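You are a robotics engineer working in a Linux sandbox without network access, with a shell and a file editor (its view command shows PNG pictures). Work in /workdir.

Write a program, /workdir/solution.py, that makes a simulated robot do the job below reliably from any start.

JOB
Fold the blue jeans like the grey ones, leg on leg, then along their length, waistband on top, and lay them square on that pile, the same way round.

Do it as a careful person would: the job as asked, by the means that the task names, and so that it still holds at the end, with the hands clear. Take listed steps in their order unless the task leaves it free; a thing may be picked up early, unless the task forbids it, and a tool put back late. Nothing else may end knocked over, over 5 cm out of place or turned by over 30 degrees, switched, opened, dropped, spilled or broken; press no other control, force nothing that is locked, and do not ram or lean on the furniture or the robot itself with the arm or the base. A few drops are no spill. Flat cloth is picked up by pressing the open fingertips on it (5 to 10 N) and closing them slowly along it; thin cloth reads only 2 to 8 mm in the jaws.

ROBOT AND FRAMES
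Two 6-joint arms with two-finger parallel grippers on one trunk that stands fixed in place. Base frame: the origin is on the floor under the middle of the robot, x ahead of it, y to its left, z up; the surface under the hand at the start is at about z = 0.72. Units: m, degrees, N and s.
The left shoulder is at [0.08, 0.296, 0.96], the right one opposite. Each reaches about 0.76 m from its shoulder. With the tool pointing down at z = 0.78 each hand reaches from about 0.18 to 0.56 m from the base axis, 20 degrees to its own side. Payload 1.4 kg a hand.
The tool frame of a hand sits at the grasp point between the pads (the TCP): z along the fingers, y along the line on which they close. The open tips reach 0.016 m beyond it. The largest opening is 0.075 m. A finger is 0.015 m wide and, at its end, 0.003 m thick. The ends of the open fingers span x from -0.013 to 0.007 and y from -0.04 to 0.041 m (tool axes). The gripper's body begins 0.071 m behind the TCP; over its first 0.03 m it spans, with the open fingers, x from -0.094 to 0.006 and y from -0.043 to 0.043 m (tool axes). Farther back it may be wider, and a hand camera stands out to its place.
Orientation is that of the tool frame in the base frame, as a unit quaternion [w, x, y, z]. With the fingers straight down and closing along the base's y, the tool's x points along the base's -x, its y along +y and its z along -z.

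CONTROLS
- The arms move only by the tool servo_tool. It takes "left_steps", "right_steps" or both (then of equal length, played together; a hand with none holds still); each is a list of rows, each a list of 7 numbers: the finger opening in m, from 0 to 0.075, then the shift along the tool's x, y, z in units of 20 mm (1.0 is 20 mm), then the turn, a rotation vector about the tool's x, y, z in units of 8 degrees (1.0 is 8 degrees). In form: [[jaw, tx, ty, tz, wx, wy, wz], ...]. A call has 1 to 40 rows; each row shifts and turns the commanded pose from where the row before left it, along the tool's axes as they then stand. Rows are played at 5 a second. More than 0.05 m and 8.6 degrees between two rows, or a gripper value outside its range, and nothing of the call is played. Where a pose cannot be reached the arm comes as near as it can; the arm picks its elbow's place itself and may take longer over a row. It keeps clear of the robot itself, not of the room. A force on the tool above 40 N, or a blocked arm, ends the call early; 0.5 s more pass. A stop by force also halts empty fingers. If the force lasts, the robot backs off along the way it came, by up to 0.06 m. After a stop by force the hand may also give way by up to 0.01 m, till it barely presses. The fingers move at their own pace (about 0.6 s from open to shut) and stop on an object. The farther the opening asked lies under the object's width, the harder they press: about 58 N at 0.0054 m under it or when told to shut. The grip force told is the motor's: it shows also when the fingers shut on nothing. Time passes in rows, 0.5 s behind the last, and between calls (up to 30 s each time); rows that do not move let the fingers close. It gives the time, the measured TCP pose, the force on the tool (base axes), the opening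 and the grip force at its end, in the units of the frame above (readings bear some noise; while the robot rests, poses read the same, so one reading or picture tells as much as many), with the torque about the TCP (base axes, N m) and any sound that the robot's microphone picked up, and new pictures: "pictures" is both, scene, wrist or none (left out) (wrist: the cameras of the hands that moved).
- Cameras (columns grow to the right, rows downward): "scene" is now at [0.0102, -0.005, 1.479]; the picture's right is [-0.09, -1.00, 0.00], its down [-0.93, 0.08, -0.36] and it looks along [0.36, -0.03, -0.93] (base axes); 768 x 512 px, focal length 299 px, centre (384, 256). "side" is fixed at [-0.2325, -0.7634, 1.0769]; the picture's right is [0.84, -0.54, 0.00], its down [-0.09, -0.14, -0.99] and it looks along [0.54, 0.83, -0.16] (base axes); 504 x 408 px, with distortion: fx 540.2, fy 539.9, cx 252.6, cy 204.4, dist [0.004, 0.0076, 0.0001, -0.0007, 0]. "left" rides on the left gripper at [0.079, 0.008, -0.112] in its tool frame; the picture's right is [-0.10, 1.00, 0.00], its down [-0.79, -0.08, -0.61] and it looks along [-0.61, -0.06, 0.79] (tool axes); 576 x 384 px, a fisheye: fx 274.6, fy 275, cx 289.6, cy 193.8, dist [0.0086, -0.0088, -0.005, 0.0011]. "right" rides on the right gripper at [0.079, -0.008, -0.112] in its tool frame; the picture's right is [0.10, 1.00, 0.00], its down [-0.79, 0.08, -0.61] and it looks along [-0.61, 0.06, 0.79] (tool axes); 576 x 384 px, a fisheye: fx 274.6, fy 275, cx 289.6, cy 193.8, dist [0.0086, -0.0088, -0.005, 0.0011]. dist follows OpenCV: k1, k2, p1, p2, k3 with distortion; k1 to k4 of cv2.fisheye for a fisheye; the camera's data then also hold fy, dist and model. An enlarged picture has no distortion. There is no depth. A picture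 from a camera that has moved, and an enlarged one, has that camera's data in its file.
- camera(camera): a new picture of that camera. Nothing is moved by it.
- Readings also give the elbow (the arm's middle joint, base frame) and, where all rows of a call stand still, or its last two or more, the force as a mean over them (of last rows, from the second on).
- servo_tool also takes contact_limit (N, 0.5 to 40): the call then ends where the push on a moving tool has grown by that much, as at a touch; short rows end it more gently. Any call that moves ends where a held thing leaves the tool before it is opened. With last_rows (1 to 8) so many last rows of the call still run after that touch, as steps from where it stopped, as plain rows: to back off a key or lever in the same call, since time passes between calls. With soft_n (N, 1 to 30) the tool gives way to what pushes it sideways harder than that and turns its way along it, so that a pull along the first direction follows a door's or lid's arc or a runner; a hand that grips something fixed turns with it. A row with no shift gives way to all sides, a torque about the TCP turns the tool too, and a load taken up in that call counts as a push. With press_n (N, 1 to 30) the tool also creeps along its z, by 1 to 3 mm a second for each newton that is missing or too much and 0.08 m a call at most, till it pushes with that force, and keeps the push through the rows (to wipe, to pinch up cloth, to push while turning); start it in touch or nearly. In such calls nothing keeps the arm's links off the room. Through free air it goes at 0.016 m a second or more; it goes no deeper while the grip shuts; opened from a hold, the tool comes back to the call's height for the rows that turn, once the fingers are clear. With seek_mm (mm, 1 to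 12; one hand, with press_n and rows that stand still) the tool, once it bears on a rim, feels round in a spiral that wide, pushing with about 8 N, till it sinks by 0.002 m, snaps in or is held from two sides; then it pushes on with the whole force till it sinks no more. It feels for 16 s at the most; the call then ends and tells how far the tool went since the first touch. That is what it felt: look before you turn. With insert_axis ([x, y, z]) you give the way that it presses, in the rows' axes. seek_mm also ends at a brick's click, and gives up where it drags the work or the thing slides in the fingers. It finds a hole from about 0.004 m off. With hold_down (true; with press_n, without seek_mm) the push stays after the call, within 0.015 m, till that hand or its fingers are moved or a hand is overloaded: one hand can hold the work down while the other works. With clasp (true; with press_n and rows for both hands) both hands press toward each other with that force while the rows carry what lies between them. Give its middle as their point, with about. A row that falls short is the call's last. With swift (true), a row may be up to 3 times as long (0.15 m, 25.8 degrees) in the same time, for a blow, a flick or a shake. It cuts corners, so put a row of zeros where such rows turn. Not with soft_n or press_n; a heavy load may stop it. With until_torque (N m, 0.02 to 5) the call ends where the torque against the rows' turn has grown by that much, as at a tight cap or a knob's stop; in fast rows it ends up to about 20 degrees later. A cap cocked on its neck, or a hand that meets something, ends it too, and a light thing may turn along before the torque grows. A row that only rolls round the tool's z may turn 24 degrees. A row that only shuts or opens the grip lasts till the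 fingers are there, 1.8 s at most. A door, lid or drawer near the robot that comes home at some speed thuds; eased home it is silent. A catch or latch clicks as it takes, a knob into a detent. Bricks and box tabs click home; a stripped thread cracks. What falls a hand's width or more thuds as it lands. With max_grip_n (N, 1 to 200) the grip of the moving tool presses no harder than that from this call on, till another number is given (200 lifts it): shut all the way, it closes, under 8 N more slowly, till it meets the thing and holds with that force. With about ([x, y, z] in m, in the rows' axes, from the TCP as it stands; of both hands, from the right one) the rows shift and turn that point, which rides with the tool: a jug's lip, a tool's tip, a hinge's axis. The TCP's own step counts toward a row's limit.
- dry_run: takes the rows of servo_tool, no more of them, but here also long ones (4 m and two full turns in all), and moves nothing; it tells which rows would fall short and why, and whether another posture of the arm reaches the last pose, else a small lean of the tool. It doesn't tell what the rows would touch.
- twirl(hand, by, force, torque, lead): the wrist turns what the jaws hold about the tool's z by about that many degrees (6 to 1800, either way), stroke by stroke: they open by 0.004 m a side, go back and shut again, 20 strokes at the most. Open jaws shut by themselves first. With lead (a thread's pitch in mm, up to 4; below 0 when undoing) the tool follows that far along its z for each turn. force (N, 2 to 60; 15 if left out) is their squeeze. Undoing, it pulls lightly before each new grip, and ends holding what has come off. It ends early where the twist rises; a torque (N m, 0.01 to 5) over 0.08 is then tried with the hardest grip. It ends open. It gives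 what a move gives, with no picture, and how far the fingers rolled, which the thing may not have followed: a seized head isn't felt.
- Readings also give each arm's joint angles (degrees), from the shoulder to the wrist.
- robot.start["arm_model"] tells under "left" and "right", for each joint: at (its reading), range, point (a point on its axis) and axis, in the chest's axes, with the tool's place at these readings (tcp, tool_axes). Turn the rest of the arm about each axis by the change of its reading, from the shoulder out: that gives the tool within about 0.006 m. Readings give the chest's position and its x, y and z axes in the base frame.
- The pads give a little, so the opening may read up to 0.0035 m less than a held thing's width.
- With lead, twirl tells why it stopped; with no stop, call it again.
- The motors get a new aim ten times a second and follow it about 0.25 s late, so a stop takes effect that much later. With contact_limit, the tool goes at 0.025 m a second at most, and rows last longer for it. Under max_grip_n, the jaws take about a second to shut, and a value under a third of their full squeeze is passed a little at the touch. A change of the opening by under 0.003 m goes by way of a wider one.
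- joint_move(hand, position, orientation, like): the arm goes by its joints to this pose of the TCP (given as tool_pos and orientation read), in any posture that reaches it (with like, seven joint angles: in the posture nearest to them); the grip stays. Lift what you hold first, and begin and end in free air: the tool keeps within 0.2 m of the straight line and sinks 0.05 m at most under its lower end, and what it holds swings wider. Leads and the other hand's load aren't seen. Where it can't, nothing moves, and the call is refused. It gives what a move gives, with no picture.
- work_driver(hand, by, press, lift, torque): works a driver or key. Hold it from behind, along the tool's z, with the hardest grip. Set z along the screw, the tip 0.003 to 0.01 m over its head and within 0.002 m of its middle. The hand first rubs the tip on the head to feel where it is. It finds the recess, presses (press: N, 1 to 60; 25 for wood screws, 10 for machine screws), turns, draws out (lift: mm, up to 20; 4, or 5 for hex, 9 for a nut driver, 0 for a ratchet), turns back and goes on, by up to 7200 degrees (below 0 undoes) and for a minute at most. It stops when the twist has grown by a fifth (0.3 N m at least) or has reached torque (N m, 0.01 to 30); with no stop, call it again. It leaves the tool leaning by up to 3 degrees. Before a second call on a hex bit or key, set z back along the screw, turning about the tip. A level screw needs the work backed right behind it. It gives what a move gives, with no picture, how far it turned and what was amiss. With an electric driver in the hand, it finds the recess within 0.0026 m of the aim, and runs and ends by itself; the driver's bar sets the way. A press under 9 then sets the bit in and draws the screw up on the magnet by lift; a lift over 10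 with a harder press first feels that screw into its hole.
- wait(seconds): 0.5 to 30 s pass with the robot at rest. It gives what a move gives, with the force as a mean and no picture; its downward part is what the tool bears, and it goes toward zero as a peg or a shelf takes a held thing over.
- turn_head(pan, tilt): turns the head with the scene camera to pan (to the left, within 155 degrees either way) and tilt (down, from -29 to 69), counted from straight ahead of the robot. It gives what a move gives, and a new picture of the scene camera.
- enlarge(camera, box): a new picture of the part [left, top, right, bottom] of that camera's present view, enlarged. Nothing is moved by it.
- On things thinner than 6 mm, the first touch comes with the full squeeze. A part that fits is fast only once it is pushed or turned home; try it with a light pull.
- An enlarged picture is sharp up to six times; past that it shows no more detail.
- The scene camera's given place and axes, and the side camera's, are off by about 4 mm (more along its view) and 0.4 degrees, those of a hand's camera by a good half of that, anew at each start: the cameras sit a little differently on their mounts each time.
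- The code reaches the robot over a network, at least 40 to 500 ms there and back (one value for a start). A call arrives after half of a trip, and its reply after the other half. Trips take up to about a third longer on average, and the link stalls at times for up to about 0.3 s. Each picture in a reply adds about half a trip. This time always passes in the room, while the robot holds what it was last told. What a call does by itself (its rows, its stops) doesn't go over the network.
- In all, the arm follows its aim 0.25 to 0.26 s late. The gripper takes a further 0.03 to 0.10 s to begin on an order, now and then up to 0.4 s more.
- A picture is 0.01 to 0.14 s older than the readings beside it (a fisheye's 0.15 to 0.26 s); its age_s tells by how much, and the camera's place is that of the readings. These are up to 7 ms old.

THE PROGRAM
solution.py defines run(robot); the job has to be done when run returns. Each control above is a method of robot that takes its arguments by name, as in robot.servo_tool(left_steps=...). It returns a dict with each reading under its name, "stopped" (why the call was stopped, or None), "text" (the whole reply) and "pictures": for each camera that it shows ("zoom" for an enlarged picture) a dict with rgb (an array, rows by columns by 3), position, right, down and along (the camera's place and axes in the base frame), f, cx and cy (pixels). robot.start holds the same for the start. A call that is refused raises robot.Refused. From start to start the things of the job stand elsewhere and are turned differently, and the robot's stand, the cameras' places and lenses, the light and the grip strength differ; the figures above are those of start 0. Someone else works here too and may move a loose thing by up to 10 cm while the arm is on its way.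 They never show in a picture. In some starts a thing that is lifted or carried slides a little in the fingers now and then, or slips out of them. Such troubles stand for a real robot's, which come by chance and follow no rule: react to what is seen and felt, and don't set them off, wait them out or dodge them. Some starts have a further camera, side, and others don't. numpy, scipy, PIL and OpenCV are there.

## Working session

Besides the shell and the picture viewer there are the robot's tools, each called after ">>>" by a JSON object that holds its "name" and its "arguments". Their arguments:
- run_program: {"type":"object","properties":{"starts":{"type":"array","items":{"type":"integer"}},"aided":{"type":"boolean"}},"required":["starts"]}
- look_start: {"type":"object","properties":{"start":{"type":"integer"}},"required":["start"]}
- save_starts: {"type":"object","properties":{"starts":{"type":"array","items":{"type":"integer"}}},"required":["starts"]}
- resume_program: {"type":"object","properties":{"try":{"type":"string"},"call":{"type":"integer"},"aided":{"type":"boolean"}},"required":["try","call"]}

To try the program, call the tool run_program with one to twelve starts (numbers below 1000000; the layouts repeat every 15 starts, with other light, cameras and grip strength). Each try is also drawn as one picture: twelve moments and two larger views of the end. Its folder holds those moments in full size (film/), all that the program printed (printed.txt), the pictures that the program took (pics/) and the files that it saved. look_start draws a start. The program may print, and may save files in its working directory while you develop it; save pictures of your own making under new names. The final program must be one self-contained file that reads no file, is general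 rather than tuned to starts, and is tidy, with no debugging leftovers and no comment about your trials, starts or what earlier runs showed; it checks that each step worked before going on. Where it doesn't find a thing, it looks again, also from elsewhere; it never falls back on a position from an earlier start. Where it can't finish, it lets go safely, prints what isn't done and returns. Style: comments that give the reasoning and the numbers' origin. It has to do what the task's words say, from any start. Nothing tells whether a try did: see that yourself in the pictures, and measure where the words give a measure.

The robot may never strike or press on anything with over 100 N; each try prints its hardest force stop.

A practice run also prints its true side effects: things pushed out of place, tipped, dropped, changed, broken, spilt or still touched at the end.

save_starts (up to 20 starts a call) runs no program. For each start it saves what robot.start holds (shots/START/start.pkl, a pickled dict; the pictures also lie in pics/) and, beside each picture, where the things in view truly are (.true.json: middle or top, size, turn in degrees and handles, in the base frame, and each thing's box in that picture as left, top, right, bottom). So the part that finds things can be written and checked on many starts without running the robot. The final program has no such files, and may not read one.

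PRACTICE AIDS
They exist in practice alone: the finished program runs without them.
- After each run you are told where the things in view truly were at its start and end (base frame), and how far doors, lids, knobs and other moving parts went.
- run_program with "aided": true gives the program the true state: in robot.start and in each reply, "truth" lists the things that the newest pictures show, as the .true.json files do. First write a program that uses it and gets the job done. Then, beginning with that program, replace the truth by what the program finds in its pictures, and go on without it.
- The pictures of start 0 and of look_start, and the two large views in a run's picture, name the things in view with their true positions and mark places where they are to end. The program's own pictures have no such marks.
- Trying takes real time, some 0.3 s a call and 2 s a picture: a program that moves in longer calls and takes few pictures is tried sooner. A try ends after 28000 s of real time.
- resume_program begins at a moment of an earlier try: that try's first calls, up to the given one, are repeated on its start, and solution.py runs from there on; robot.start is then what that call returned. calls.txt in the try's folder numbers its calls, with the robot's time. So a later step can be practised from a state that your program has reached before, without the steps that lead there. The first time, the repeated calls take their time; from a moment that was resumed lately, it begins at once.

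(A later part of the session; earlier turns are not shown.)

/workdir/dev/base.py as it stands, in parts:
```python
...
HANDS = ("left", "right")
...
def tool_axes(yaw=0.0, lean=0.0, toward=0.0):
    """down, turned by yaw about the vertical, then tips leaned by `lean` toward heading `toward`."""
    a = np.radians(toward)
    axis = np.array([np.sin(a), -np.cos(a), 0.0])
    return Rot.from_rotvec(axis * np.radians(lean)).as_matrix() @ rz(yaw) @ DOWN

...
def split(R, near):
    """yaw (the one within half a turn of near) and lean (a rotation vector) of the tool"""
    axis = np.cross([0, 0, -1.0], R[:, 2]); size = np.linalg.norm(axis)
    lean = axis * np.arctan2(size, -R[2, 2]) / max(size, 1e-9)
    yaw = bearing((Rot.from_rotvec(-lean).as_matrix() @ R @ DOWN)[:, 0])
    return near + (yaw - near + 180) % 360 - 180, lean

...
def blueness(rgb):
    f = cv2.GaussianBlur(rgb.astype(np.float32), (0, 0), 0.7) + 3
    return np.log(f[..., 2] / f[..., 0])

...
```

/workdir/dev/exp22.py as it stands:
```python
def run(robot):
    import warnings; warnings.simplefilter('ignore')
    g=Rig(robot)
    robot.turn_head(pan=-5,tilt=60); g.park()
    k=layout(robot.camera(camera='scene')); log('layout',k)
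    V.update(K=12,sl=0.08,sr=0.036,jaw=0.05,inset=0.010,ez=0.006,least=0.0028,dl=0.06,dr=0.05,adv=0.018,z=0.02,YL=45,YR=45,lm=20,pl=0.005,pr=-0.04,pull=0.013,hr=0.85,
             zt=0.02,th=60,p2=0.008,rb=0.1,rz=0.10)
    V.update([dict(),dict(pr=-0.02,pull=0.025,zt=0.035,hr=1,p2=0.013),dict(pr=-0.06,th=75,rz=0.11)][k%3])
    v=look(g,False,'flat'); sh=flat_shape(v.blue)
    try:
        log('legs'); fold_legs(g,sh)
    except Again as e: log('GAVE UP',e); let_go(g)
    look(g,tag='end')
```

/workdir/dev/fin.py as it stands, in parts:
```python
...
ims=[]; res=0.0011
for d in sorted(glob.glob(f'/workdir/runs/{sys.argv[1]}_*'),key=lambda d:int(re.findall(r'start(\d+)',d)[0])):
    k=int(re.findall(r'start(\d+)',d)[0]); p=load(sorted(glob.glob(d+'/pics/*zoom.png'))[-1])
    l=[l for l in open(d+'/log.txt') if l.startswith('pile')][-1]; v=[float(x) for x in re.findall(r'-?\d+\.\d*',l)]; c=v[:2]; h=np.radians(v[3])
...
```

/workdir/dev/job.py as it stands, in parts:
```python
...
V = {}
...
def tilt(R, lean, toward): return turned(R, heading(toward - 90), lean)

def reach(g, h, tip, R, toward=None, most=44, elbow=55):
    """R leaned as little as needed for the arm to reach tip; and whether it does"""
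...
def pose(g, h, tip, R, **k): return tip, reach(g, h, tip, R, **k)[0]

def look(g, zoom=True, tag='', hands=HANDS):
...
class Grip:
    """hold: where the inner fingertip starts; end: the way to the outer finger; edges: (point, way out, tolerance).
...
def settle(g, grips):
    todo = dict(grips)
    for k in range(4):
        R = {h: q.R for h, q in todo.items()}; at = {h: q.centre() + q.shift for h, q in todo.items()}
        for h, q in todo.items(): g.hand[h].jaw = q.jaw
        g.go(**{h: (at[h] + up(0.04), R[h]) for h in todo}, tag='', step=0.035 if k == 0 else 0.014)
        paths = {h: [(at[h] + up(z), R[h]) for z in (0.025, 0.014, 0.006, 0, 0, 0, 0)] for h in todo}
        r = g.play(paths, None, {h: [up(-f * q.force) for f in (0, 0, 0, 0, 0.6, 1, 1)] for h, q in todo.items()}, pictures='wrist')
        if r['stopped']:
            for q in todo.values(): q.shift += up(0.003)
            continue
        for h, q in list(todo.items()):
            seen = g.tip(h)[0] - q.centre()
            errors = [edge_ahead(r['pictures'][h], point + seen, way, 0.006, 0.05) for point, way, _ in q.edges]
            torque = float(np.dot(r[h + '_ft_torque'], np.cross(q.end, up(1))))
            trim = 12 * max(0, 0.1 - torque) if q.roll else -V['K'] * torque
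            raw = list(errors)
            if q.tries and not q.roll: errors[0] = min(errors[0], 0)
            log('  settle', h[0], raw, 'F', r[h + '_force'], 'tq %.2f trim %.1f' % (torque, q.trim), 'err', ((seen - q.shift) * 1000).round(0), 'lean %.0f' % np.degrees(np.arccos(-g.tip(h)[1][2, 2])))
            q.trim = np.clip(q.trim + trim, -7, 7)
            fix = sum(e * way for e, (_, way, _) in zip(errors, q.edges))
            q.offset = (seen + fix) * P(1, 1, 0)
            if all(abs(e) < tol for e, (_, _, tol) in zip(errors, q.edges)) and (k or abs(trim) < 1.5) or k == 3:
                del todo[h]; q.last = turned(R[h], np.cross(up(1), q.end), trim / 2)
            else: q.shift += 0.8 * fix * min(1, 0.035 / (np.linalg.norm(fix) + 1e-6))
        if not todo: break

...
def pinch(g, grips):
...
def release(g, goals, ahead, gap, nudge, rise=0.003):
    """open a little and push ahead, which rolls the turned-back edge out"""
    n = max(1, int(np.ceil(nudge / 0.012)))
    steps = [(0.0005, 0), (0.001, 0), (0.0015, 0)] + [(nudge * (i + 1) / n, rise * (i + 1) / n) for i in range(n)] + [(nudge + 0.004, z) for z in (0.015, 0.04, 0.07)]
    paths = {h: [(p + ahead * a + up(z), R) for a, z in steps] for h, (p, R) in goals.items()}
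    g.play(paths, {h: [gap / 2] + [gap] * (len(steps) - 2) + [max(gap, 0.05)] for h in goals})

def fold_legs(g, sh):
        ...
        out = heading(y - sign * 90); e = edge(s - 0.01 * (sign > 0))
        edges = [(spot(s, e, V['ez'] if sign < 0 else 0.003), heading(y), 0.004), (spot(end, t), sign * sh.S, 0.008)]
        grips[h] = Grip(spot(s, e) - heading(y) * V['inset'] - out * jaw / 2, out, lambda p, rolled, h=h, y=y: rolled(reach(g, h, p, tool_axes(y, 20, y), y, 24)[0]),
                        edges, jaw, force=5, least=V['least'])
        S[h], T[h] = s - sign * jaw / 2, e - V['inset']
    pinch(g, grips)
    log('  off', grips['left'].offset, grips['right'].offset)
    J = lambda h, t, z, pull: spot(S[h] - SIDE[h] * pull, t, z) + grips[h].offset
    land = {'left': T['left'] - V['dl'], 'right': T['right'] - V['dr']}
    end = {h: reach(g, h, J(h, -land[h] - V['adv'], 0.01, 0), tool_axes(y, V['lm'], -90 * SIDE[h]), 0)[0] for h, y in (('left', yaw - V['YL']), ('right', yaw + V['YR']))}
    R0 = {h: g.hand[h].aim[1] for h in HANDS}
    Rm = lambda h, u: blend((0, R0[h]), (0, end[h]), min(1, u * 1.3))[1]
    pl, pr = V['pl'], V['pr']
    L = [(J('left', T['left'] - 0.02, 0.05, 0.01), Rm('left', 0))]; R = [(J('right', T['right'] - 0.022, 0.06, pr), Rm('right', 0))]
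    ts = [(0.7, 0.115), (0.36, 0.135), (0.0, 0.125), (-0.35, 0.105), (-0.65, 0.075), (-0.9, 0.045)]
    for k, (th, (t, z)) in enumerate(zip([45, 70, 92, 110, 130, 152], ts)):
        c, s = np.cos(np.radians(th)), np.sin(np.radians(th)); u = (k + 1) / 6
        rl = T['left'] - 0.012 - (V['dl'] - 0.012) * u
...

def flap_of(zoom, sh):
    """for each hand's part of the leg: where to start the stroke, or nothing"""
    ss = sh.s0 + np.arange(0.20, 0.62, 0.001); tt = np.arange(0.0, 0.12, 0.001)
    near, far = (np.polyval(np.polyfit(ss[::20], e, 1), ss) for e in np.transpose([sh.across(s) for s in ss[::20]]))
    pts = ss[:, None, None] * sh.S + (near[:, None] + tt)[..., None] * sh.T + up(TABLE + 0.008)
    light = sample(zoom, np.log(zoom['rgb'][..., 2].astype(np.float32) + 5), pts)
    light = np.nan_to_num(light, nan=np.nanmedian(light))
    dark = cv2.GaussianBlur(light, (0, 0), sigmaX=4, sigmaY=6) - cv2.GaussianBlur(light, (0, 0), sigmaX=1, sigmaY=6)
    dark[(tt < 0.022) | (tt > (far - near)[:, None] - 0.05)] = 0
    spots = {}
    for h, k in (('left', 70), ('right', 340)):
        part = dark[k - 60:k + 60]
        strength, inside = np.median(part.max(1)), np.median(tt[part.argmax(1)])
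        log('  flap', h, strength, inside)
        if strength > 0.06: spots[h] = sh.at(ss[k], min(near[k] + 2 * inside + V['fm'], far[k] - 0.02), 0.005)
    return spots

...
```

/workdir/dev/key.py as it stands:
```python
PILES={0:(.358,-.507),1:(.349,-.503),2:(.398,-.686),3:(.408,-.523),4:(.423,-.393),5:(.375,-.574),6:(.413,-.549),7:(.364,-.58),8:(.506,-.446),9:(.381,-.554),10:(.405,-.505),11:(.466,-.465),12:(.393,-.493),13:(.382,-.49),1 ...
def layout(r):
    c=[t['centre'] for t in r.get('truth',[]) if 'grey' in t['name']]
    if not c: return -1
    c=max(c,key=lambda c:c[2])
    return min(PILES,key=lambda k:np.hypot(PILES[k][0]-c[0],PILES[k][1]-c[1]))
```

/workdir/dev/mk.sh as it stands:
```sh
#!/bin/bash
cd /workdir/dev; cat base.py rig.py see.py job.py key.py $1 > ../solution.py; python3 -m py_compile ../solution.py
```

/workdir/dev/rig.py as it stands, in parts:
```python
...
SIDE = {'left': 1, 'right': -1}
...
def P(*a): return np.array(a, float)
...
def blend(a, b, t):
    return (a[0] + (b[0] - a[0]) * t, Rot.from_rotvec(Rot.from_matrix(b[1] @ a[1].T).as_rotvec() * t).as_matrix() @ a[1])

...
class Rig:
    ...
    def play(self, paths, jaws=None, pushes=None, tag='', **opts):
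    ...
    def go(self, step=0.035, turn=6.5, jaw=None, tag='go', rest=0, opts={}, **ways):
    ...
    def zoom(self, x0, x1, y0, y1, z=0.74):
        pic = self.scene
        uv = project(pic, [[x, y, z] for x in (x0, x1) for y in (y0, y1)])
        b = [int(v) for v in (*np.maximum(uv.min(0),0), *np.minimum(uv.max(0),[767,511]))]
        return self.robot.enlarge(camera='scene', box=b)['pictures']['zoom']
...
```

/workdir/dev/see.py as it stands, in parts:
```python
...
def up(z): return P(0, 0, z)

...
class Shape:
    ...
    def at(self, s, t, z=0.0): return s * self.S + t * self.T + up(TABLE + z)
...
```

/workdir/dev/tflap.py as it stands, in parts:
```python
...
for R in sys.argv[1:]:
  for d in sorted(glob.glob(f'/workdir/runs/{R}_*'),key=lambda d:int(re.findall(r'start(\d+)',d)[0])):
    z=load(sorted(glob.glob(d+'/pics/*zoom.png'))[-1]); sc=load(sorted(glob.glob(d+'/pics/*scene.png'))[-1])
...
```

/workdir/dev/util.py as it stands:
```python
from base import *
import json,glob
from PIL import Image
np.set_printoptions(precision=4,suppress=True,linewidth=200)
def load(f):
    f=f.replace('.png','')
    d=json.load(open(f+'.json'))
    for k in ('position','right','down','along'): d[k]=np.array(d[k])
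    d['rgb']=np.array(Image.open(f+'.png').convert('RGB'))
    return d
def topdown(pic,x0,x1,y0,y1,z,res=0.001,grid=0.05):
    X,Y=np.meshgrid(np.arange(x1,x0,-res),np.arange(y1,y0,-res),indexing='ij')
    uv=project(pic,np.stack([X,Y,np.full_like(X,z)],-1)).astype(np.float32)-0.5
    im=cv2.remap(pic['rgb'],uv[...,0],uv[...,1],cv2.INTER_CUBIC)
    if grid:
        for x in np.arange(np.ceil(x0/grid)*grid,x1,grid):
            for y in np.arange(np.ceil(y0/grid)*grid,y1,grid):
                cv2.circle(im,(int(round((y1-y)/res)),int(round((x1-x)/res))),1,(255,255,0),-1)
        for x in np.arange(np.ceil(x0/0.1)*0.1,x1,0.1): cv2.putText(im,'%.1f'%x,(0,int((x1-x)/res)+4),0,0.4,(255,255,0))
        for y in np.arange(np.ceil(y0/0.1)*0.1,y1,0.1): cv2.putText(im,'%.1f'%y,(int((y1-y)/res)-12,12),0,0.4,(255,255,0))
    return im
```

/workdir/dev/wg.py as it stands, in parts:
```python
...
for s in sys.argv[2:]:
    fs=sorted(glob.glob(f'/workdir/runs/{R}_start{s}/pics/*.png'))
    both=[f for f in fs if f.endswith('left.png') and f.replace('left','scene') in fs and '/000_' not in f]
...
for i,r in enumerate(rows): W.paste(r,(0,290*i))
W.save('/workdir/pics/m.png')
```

```bash
cd /workdir/dev; cat > stages.py <<'E'
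# stages.py run res starts(comma or all) idx.. : one row per start, window centred on the last zoom's blue
from util import *
import sys,re
R=sys.argv[1]; res=float(sys.argv[2]); idx=[int(a) for a in sys.argv[4:]]
ds=sorted(glob.glob(f'/workdir/runs/{R}_*'),key=lambda d:int(re.findall(r'start(\d+)',d)[0])); rows=[]; z=0.73; hx,hy=0.125,0.385
if sys.argv[3]!='all': ds=[f'/workdir/runs/{R}_start{s}' for s in sys.argv[3].split(',')]
for d in ds:
    fs=sorted(glob.glob(d+'/pics/*zoom.png'))
    if not fs: continue
    get=lambda i: load(fs[max(-len(fs),min(i,len(fs)-1))])
    p=get(idx[-1]); b=blueness(p['rgb']); w=np.median(b[b<-0.45]); v,u=np.nonzero(cv2.erode((b>w+0.87).astype(np.uint8),np.ones((7,7))))
    r=p['along']+np.outer((u-p['cx'])/p['f'],p['right'])+np.outer((v-p['cy'])/p['f'],p['down'])
    q=p['position']+r*((z-p['position'][2])/r[:,2:]); c=np.percentile(q,[0.5,99.5],axis=0).mean(0); ims=[]
    for i in idx:
        a=topdown(get(i),c[0]-hx,c[0]+hx,c[1]-hy,c[1]+hy,z,res,grid=0)[:int(2*hx/res)-1,:int(2*hy/res)-1]
        a=np.clip(a*(125/np.median(a[a>0])),0,255).astype(np.uint8); cv2.putText(a,re.findall(r'start(\d+)',d)[0],(a.shape[1]//2+30,14),0,0.5,(255,255,255),1); ims.append(np.pad(a,((0,2),(0,2),(0,0))))
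    rows.append(np.hstack(ims))
Image.fromarray(np.vstack(rows)).save('/workdir/pics/m.png')
E
python3 stages.py 028 0.002 105,108,111,114,106,109,112,115,107,110,116,119 0 1 2 3; for d in ../runs/028_*; do echo $d $(grep -E "^layout|  w |GAVE|TEXT" $d/log.txt | cut -c1-80); done
```

```text
../runs/028_start105 layout 0 w ['left', 'right'] [0.0051 0.0031] [10.3 8.7] [0.0019 0.0035] [57.5 58.2] w ['left'] [0.0057] [9.5] [0.005] [7.7]
../runs/028_start106 layout 1 w ['left', 'right'] [0.0016 0.0044] [ 6.2 10.6] [0.0003 0.0044] [40.1 13.6] w ['left'] [0.004] [6.7] [0.004] [50.7]
../runs/028_start107 layout 2 w ['left', 'right'] [0.0053 0.0064] [6.7 8.1] [0.0052 0.0058] [6.9 6.4]
../runs/028_start108 layout 3 w ['left', 'right'] [0.0022 0.0029] [8.5 9.8] [0.0022 0.0029] [25.3 60. ] w ['left'] [0.0047] [8.7] [0.0025] [60.6] w ['left'] [0.0052] [9.] [0.0052] [10.4]
../runs/028_start109 layout 4 w ['left', 'right'] [0.0069 0.0032] [8.9 7. ] [0.0059 0.0032] [10.3 59.8]
../runs/028_start110 layout 5 w ['left', 'right'] [0.0063 0.0054] [8.9 7.9] [0.0042 0.0053] [50.8 12.3]
../runs/028_start111 layout 6 w ['left', 'right'] [0.0051 0.0072] [ 7.8 10.4] [0.0019 0.0033] [56. 56.1] w ['left'] [0.0055] [7.5] [0.0052] [6.7]
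../runs/028_start112 layout 7 w ['left', 'right'] [0.0019 0.0054] [6.5 8.1] [0.0019 0.0047] [52.2 8.2] w ['left'] [0.0047] [7.5] [0.0033] [51.9]
../runs/028_start114 layout 9 w ['left', 'right'] [0.0048 0.0071] [ 8.1 10.3] [0.0021 0.0039] [52.5 52.7] w ['left'] [0.0058] [6.8] [0.0033] [53.1]
../runs/028_start115 layout 10 w ['left', 'right'] [0.0062 0.0045] [8.7 8.1] [0.0035 0.002 ] [57.2 56.9] w ['right'] [0.0021] [9.3] [0.0021] [57.] w ['right'] [0.002] [10.1] [0.002] [57.1]
../runs/028_start116 layout 11 w ['left', 'right'] [0.002 0.0079] [8.3 8. ] [0.002 0.0078] [56.1 29.1] w ['left'] [0.005] [8.6] [0.0047] [7.2]
../runs/028_start119 layout 14 w ['left', 'right'] [0.0054 0.0058] [6.4 8.7] [0.0053 0.0057] [8.1 8.3]
```

View /workdir/pics/m.png

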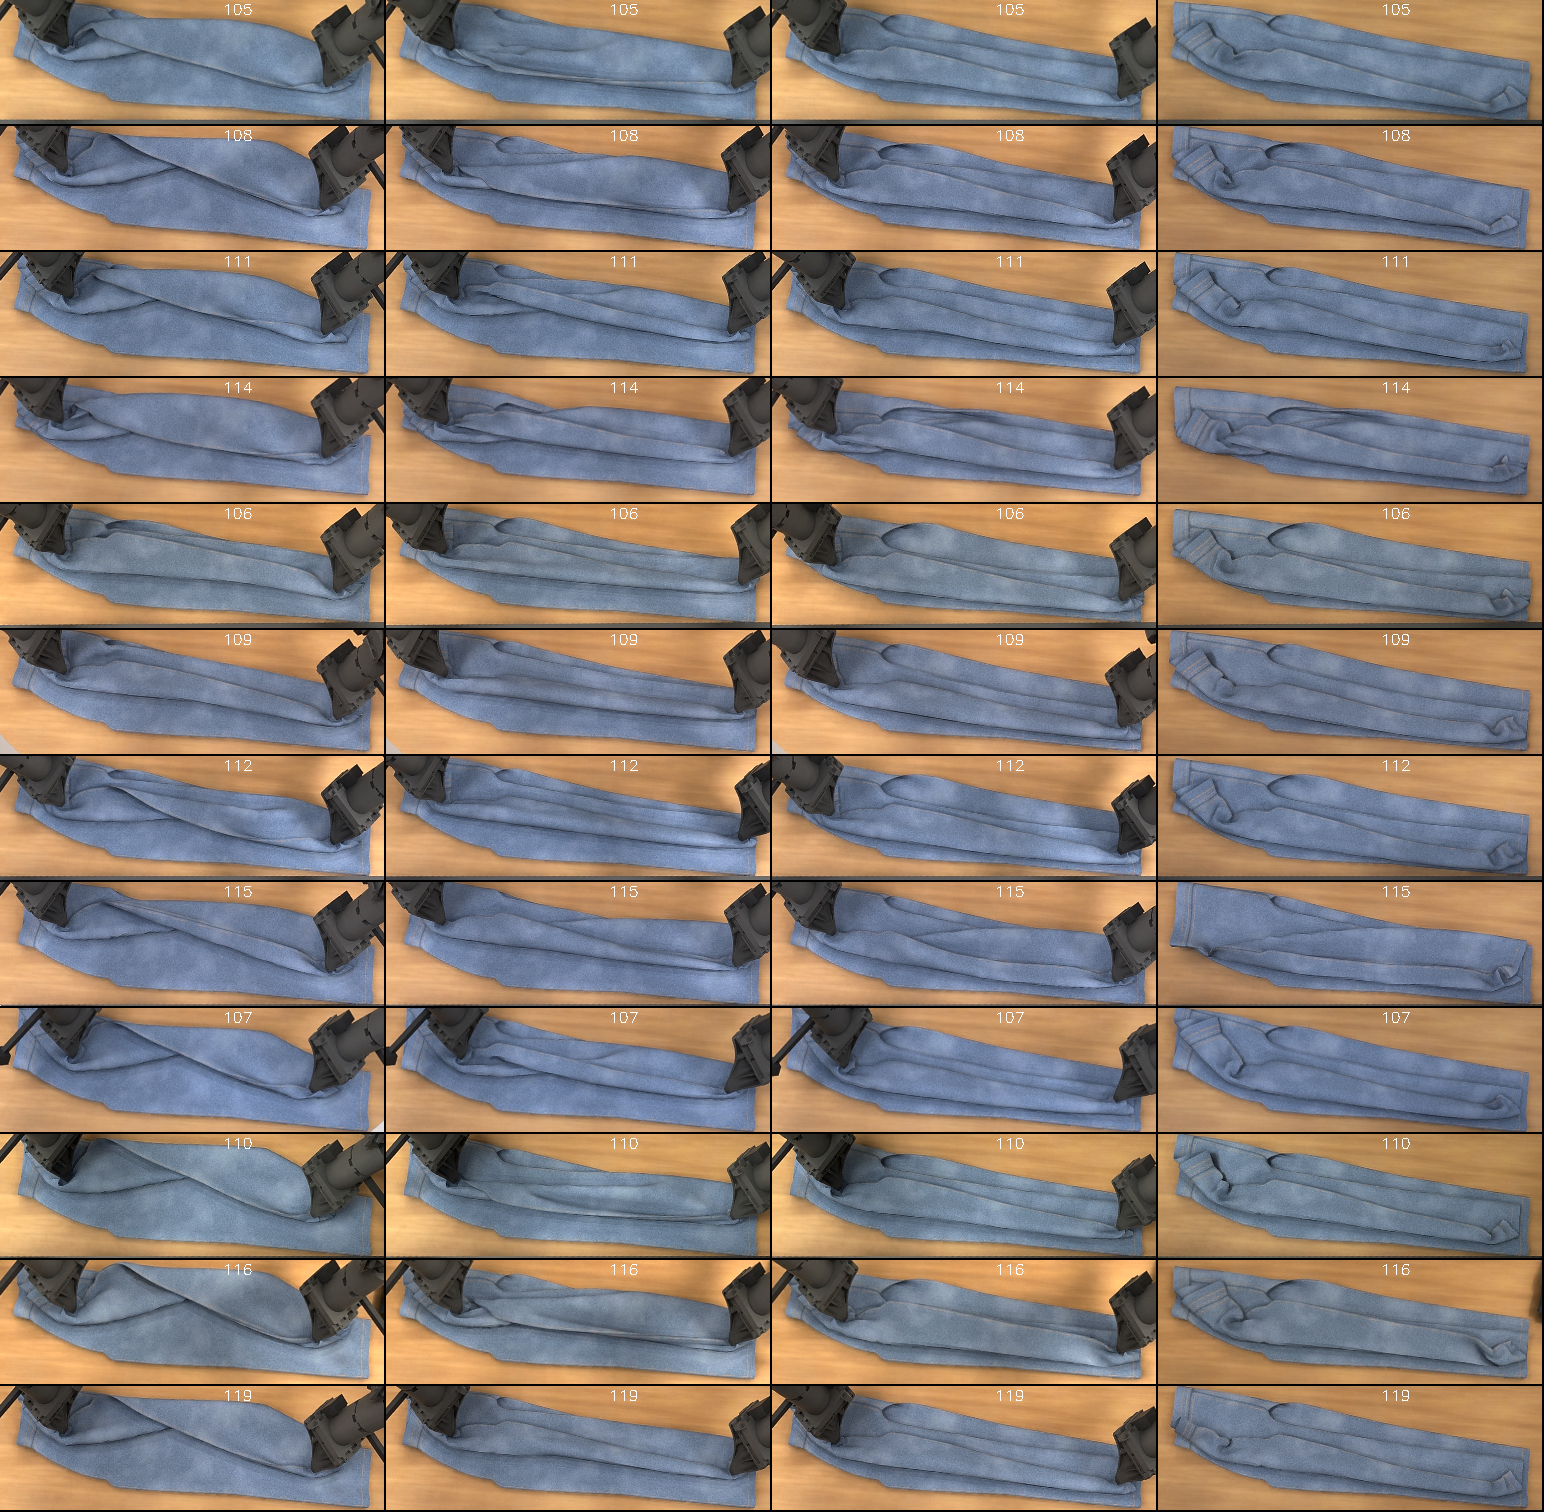

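```bash
cd /workdir/dev; python3 stages.py 025 0.002 0,1,4,5,7,11,13,14 0 1; cp ../pics/m.png ../pics/a.png; ls ../runs/023_start0/pics | grep zoom.png;  python3 stages.py 023 0.002 all 0 1; python3 - <<'E'
from PIL import Image
a=Image.open('/workdir/pics/a.png'); b=Image.open('/workdir/pics/m.png')
W=Image.new('RGB',(a.size[0]+b.size[0]+10,max(a.size[1],b.size[1]))); W.paste(a,(0,0)); W.paste(b,(a.size[0]+10,0)); W.save('/workdir/pics/m.png')
E
grep -h "strokes" ../runs/025_start0/solution.py | head -3 | cut -c1-250; sed -n '/^def run/,$p' ../runs/023_start0/solution.py | cut -c1-420 | head -16
```

```text
043_zoom.png
    for sl, tl, sr, tr in V['strokes']:
             strokes=[(0.24,0.05,0.50,0.085),(0.24,0.095,0.56,0.125)],sroll=12,sforce=3)
def run(robot):
    import warnings; warnings.simplefilter('ignore')
    g=Rig(robot)
    k=KEY.get(round(robot.start['pictures']['scene']['f'],1),2)
    V.update(sl=0.10,jl=0.05,rl=0,fl=1,inset=0.010,insr=0.010,dr0=0.025,rr=6,slack=0.01,dl=0.04,dr=0.035,z=0.012,YL=45,YR=45,lm=20,
             strokes=[(0.05,0.10),(0.095,0.125)],ssl=0.26,ssr=0.54,sroll=7,sforce=3)
    V.update({0:dict(),1:dict(rl=-3,sroll=3),3:dict(rl=3,YR=90,lm=30,sroll=12),4:dict(jl=0.04,YL=0,YR=0,lm=0),5:dict(rl=-3,YL=0,YR=90,sforce=1),6:dict(sl=0.115,rr=10,sroll=3),8:dict(rl=3),9:dict(sl=0.09,YL=90,YR=90,lm=30,sforce=6),10:dict(rl=-3,fl=0,sl=0.11,rr=3),11:dict(sl=0.115,rl=3,dr0=0.03),13:dict(jl=0.065,sl=0.11,sroll=12),14:dict(YL=20,YR=70,lm=30,sroll=0)}.get(k,{}))
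    robot.turn_head(pan=-5,tilt=60)
    v=look(g,False,'flat'); sh=flat_shape(v.blue)
    try:
        log('legs'); fold_legs(g,sh)
    except Again as e: log('GAVE UP',e); g.still(HANDS,[0.05]*3)
    look(g,tag='end')
```

View /workdir/pics/m.png

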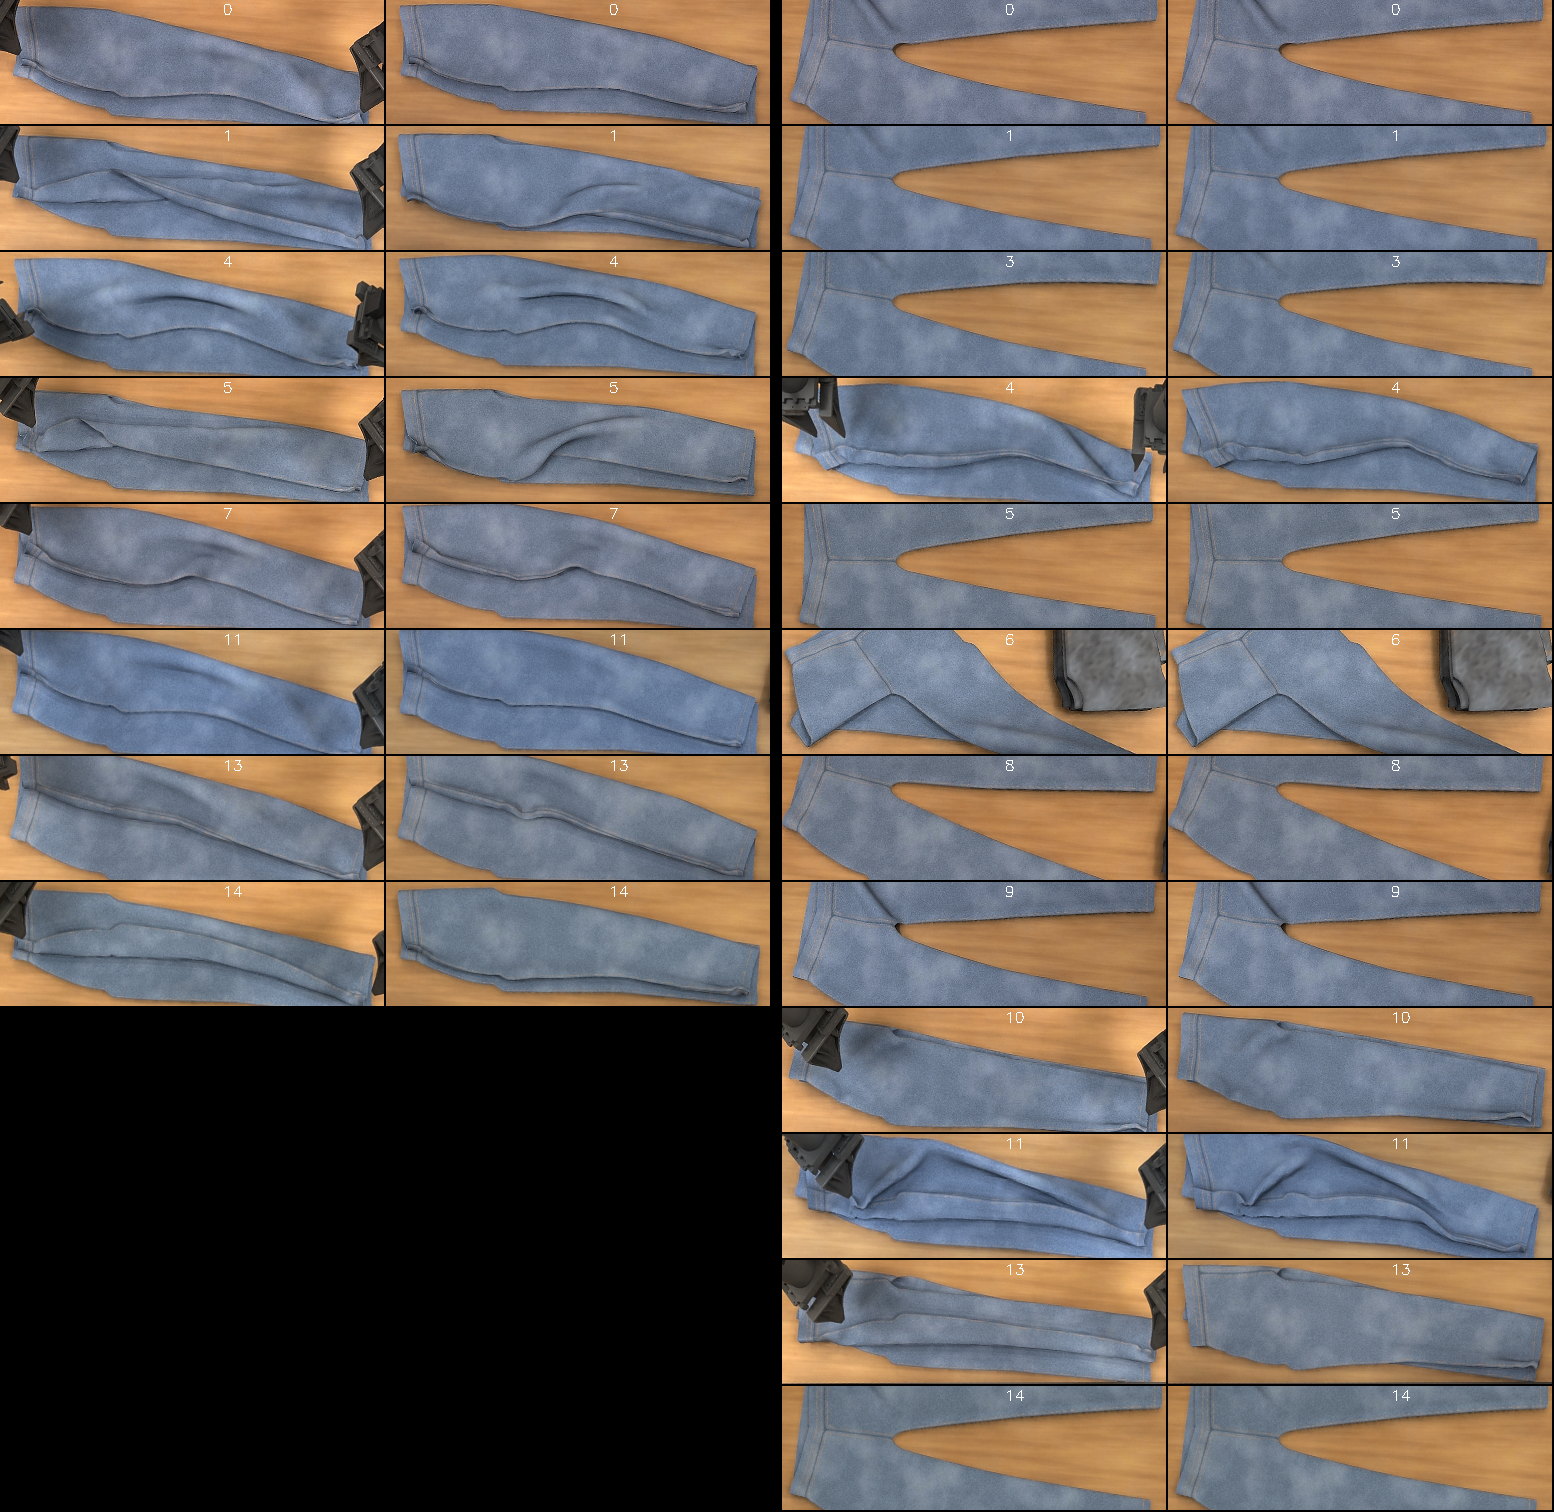

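```bash
cd /workdir/dev; python3 grid.py 028 -1 2 0.00098 0.125 0.385
```

```text
(no output)
```

View /workdir/pics/m.png

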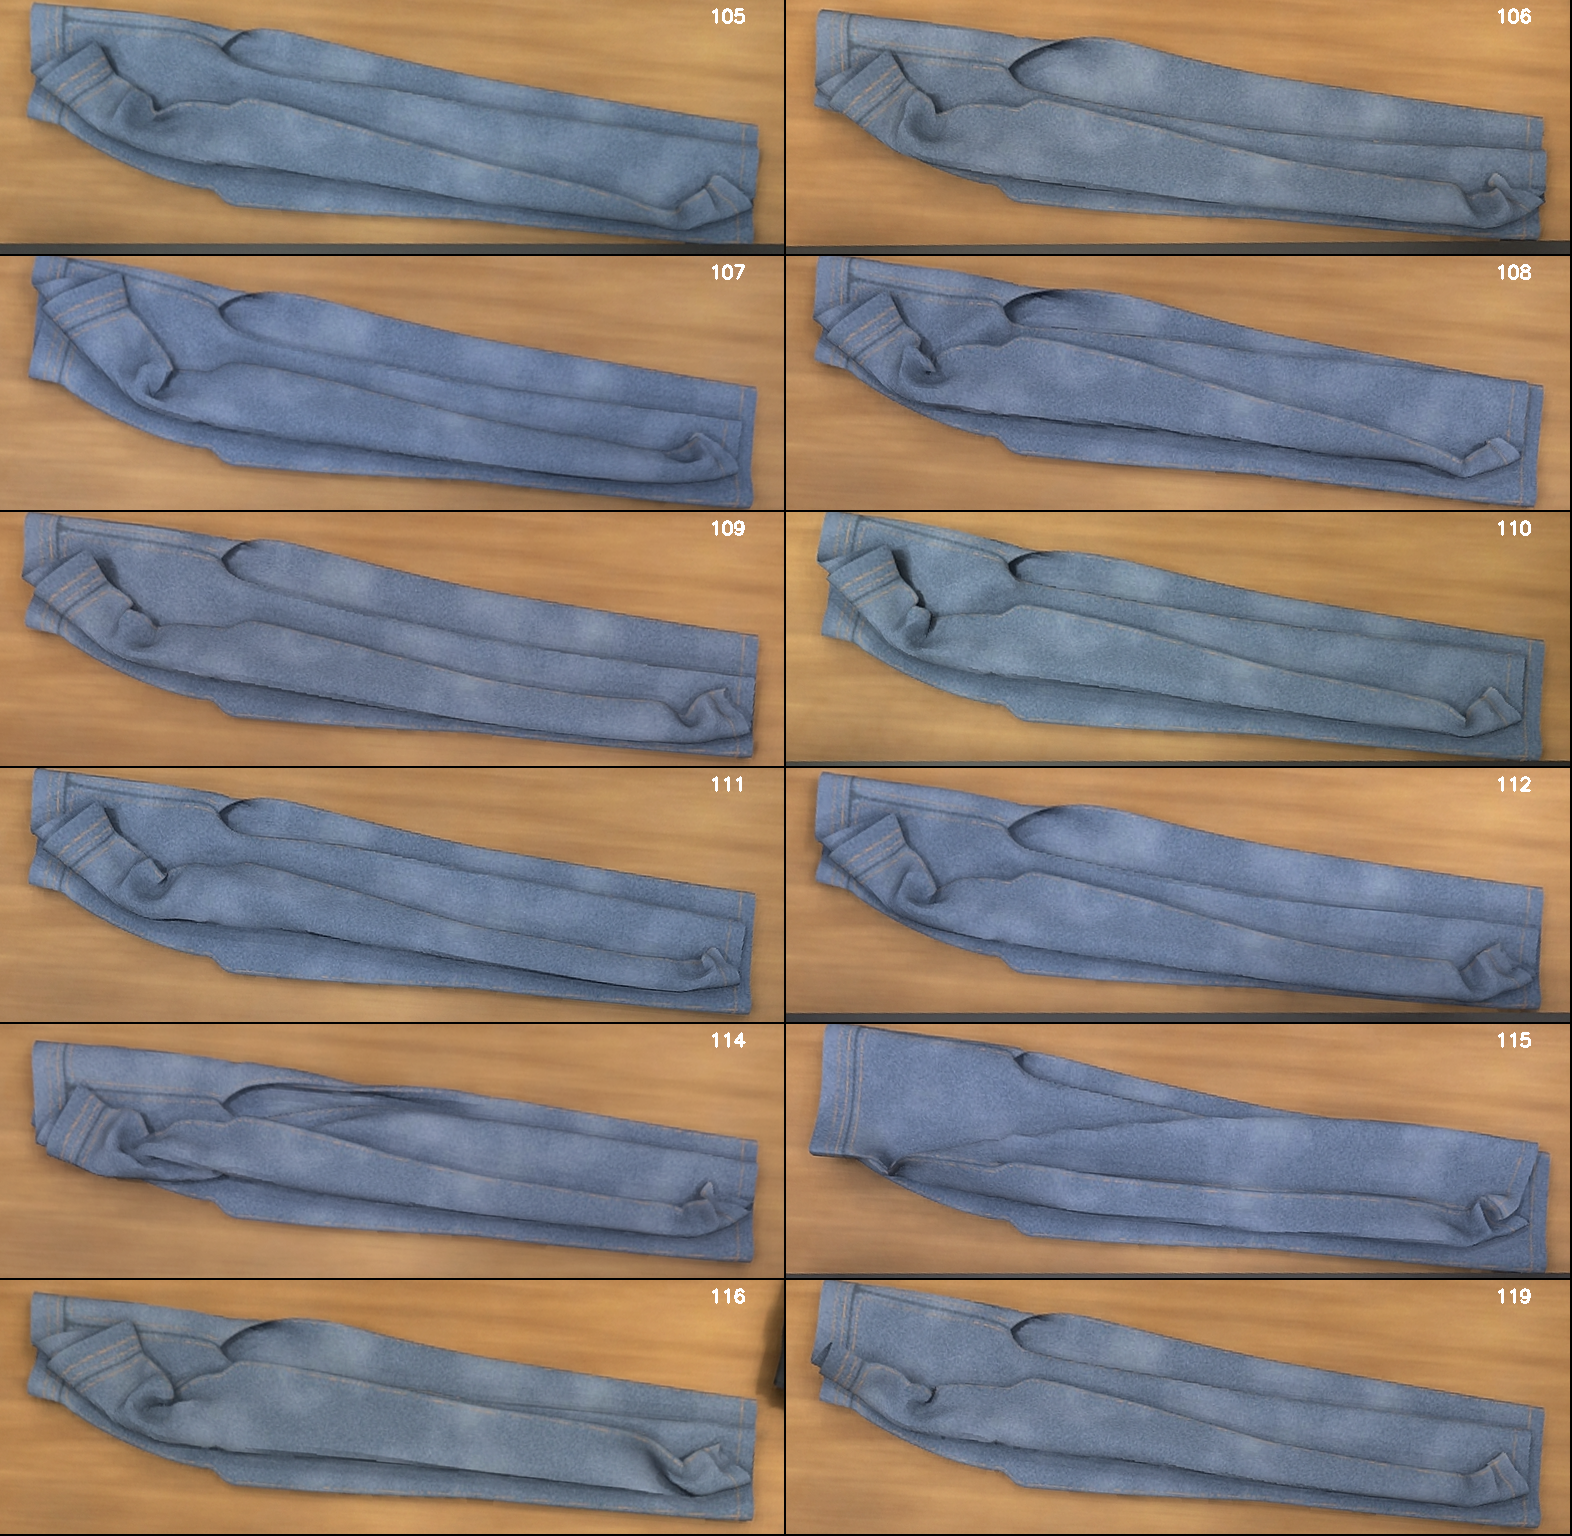

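```bash
cd /workdir/dev; cp job_027.py job.py; python3 - <<'E'
s=open('job.py').read()
s=s.replace("""    land = {'left': T['left'] - V['dl'], 'right': T['right'] - V['dr']}
""","""    if V.get('two'): return two_stage(g, sh, grips, J, T, edge)
    land = {'left': T['left'] - V['dl'], 'right': T['right'] - V['dr']}
""")
s=s.replace("def flap_of(",'''def two_stage(g, sh, pleats, J, T, edge):
    yaw = sh.head + 90
    snap = lambda: g.zoom(*(sh.at(sh.s0 + 0.36, sh.mid)[0] + P(-0.27, 0.08)), *(sh.at(sh.s0 + 0.36, sh.mid)[1] + P(-0.41, 0.41)))
    land = {'left': V['al'], 'right': V['ar']}
    ways = {}
    for h in HANDS:
        R0 = g.hand[h].aim[1]; R1 = reach(g, h, J(h, land[h], 0.02, 0), tool_axes(yaw + 10 * (h == 'left'), 10, yaw), 0)[0]
        ways[h] = [(J(h, T[h] + (land[h] - T[h]) * u, z * V['ah'] + 0.018 * u, V['ap'] * (u < 1)), blend((0, R0), (0, R1), u)[1]) for u, z in [(0.08, 0.55), (0.25, 0.9), (0.5, 1), (0.75, 0.75), (0.92, 0.3), (1, 0)]]
    g.go(**ways, step=0.025, tag='drawn', rest=1)
    g.play({h: [(ways[h][-1][0] + up(z), ways[h][-1][1]) for z in (-0.004, -0.006, -0.005, -0.006, 0.01, 0.04, 0.07)] for h in HANDS}, {h: [0.0, 0.015, 0.03, 0.045, 0.045, 0.045, 0.045] for h in HANDS})
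    look(g, tag='drawn')
    grips = {}; goals = {}
    for h, s, s0 in (('left', V['bl'], V['sl']), ('right', V['br'], sh.length - V['sr'])):
        t = land[h] + V['inset'] + edge(s) - edge(s0)
        e = sh.at(sh.s0 + s, sh.mid + t, 0.009) + pleats[h].offset
        grips[h] = Grip(e - sh.T * V['bd'], sh.T, lambda p, rolled, h=h: reach(g, h, p, rolled(tool_axes(yaw - 90 * SIDE[h])))[0], [], 0.055, V['bro'], 4, 2.5, 0.0008)
        goals[h] = sh.at(sh.s0 + s, sh.mid - edge(s) + V['bb'], 0.016) + pleats[h].offset
    pinch(g, grips)
    ways = {}
    for h, q in grips.items():
        d = goals[h] - q.held; r = np.linalg.norm(d[:2]) / 2
        ways[h] = [pose(g, h, q.held + d * a / 2 + up(z * r * V['bh']), tilt(tool_axes(yaw - 90 * SIDE[h]), V['bro'] * (1 - a), yaw + 180), toward=None)
                   for a, z in [(0.1, 0.45), (0.4, 0.75), (0.8, 0.9), (1.2, 0.85), (1.55, 0.62), (1.8, 0.35), (2.0, 0.0)]]
    g.go(**ways, step=0.02, tag='turned', rest=1, opts=dict(pictures='wrist'))
    snap()
    release(g, {h: w[-1] for h, w in ways.items()}, -sh.T, 0.03, 0.02)

def flap_of(''')
open('job.py','w').write(s)
s=open('exp22.py').read()
a=s.index("             zt=0.02"); b=s.index("    v=look(g,False")
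s=s[:a]+"""             al=-0.04,ar=-0.11,ah=0.07,ap=-0.005,bl=0.12,br=0.62,bd=0.03,bro=13,bb=0.02,bh=1)
    V.update({0:dict(sl=0.19,pr=-0.02),3:dict(sl=0.19),6:dict(sl=0.135,pr=-0.02),9:dict(sl=0.135),
              1:dict(two=1),4:dict(two=1,bl=0.16),7:dict(two=1,al=-0.02,ar=-0.09),10:dict(two=1,ah=0.10),
              2:dict(two=1,bro=18),5:dict(two=1,bl=0.09,bd=0.025),11:dict(two=1,bl=0.2,br=0.55),14:dict(two=1,ah=0.045)}.get(k,dict(two=1)))
"""+s[b:]
open('exp23.py','w').write(s)
E
sed -i "s/if q.tries and not q.roll/if q.tries and errors and not q.roll/" job.py
./mk.sh exp23.py; python3 fake.py 0 4 8; grep '!!' log.txt; rm log.txt; sed -i 's/if not c: return -1/if not c: return 0/' key.py; ./mk.sh exp23.py;  python3 fake.py 0 4 8; grep '!!' log.txt; rm log.txt
```

```text
start 0 time 56 calls 27
start 4 time 57 calls 27
start 8 time 53 calls 25
start 0 time 34 calls 17
start 4 time 34 calls 17
start 8 time 34 calls 17
```

>>> {"name": "run_program", "arguments": {"starts": [120,121,122,123,124,125,126,127,129,130,131,134], "aided": true}}

```text
start 120: the program ran to its end; ended at 49 s after 23 calls; force stops 0; side effects: none; picture: runs/029_start120/film.png
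truly, at the start (base frame, m): blue jeans middle [0.417, 0.023, 0.724]; folded grey jeans middle [0.358, -0.507, 0.76], turned -88.0 degrees
truly, at the end (base frame, m): blue jeans middle [0.304, 0.021, 0.728]; folded grey jeans middle [0.358, -0.507, 0.76], turned -88.0 degrees; folded grey jeans middle [0.366, -0.505, 0.733], turned -91.0 degrees; gold baseball topper middle [0.191, -0.952, 0.763], turned 45.0 degrees

start 121: the program ran to its end; ended at 80 s after 34 calls; force stops 0; side effects: none; picture: runs/029_start121/film.png
truly, at the start (base frame, m): blue jeans middle [0.417, 0.023, 0.724]
truly, at the end (base frame, m): blue jeans middle [0.301, 0.022, 0.728]; folded grey jeans middle [0.349, -0.503, 0.76], turned -76.0 degrees; folded grey jeans middle [0.357, -0.5, 0.733], turned -79.0 degrees; gold baseball topper middle [0.191, -0.952, 0.763], turned 45.0 degrees

start 122: the program ran to its end; ended at 65 s after 29 calls; force stops 0; side effects: none; picture: runs/029_start122/film.png
truly, at the start (base frame, m): blue jeans middle [0.452, -0.154, 0.724]
truly, at the end (base frame, m): blue jeans middle [0.335, -0.145, 0.727]; folded grey jeans middle [0.398, -0.686, 0.76], turned -96.0 degrees; folded grey jeans middle [0.406, -0.686, 0.733], turned -98.0 degrees

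start 123: the program ran to its end; ended at 47 s after 23 calls; force stops 0; side effects: none; picture: runs/029_start123/film.png
truly, at the start (base frame, m): blue jeans middle [0.487, 0.023, 0.724]
truly, at the end (base frame, m): blue jeans middle [0.372, 0.028, 0.729]; folded grey jeans middle [0.408, -0.523, 0.76], turned -92.0 degrees; folded grey jeans middle [0.416, -0.522, 0.733], turned -95.0 degrees

start 124: the program ran to its end; ended at 100 s after 46 calls; force stops 0; side effects: none; picture: runs/029_start124/film.png
truly, at the start (base frame, m): blue jeans middle [0.452, 0.129, 0.724]; folded grey jeans middle [0.423, -0.394, 0.76], turned -100.0 degrees
truly, at the end (base frame, m): blue jeans middle [0.302, 0.128, 0.728]; gold baseball topper middle [0.226, -0.846, 0.763], turned 45.0 degrees; gold acorn nut middle [0.322, -0.842, 0.74], turned 45.0 degrees; folded grey jeans middle [0.423, -0.394, 0.76], turned -100.0 degrees

start 125: the program ran to its end; ended at 88 s after 39 calls; force stops 0; side effects: none; picture: runs/029_start125/film.png
truly, at the start (base frame, m): blue jeans middle [0.417, -0.048, 0.724]
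truly, at the end (base frame, m): blue jeans middle [0.288, -0.039, 0.731]; folded grey jeans middle [0.375, -0.574, 0.76], turned -112.0 degrees; folded grey jeans middle [0.383, -0.576, 0.733], turned -115.0 degrees

start 126: the program ran to its end; ended at 67 s after 35 calls; force stops 0; side effects: none; picture: runs/029_start126/film.png
truly, at the start (base frame, m): blue jeans middle [0.452, -0.012, 0.724]; folded grey jeans middle [0.413, -0.549, 0.76], turned -87.0 degrees; folded grey jeans middle [0.421, -0.548, 0.733], turned -89.0 degrees
truly, at the end (base frame, m): blue jeans middle [0.341, -0.012, 0.729]; folded grey jeans middle [0.413, -0.549, 0.76], turned -87.0 degrees; folded grey jeans middle [0.421, -0.548, 0.733], turned -89.0 degrees

start 127: the program ran to its end; ended at 83 s after 38 calls; force stops 0; side effects: none; picture: runs/029_start127/film.png
truly, at the start (base frame, m): blue jeans middle [0.417, -0.048, 0.724]
truly, at the end (base frame, m): blue jeans middle [0.296, -0.041, 0.728]; folded grey jeans middle [0.364, -0.58, 0.76], turned -100.0 degrees; folded grey jeans middle [0.372, -0.581, 0.733], turned -103.0 degrees

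start 129: the program ran to its end; ended at 59 s after 30 calls; force stops 0; side effects: none; picture: runs/029_start129/film.png
truly, at the start (base frame, m): blue jeans middle [0.452, -0.012, 0.724]; folded grey jeans middle [0.381, -0.554, 0.76], turned -91.0 degrees; folded grey jeans middle [0.389, -0.553, 0.733], turned -94.0 degrees
truly, at the end (base frame, m): blue jeans middle [0.331, -0.006, 0.729]; folded grey jeans middle [0.381, -0.554, 0.76], turned -91.0 degrees; folded grey jeans middle [0.389, -0.553, 0.733], turned -94.0 degrees

start 130: the program ran to its end; ended at 67 s after 34 calls; force stops 1, the hardest at 40 N; side effects: none; picture: runs/029_start130/film.png
truly, at the start (base frame, m): blue jeans middle [0.417, 0.023, 0.724]; folded grey jeans middle [0.405, -0.505, 0.76], turned -108.0 degrees; folded grey jeans middle [0.413, -0.507, 0.733], turned -110.0 degrees
truly, at the end (base frame, m): blue jeans middle [0.294, 0.026, 0.731]; folded grey jeans middle [0.405, -0.505, 0.76], turned -108.0 degrees; folded grey jeans middle [0.413, -0.507, 0.733], turned -110.0 degrees; gold baseball topper middle [0.191, -0.952, 0.763], turned 45.0 degrees

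start 131: the program ran to its end; ended at 75 s after 31 calls; force stops 0; side effects: none; picture: runs/029_start131/film.png
truly, at the start (base frame, m): blue jeans middle [0.487, 0.023, 0.724]
truly, at the end (base frame, m): blue jeans middle [0.359, 0.036, 0.73]; folded grey jeans middle [0.466, -0.465, 0.76], turned -111.0 degrees

start 134: the program ran to its end; ended at 74 s after 36 calls; force stops 0; side effects: none; picture: runs/029_start134/film.png
truly, at the start (base frame, m): blue jeans middle [0.452, -0.083, 0.724]
truly, at the end (base frame, m): blue jeans middle [0.337, -0.079, 0.729]; folded grey jeans middle [0.394, -0.619, 0.76], turned -93.0 degrees; folded grey jeans middle [0.402, -0.618, 0.733], turned -95.0 degrees
```

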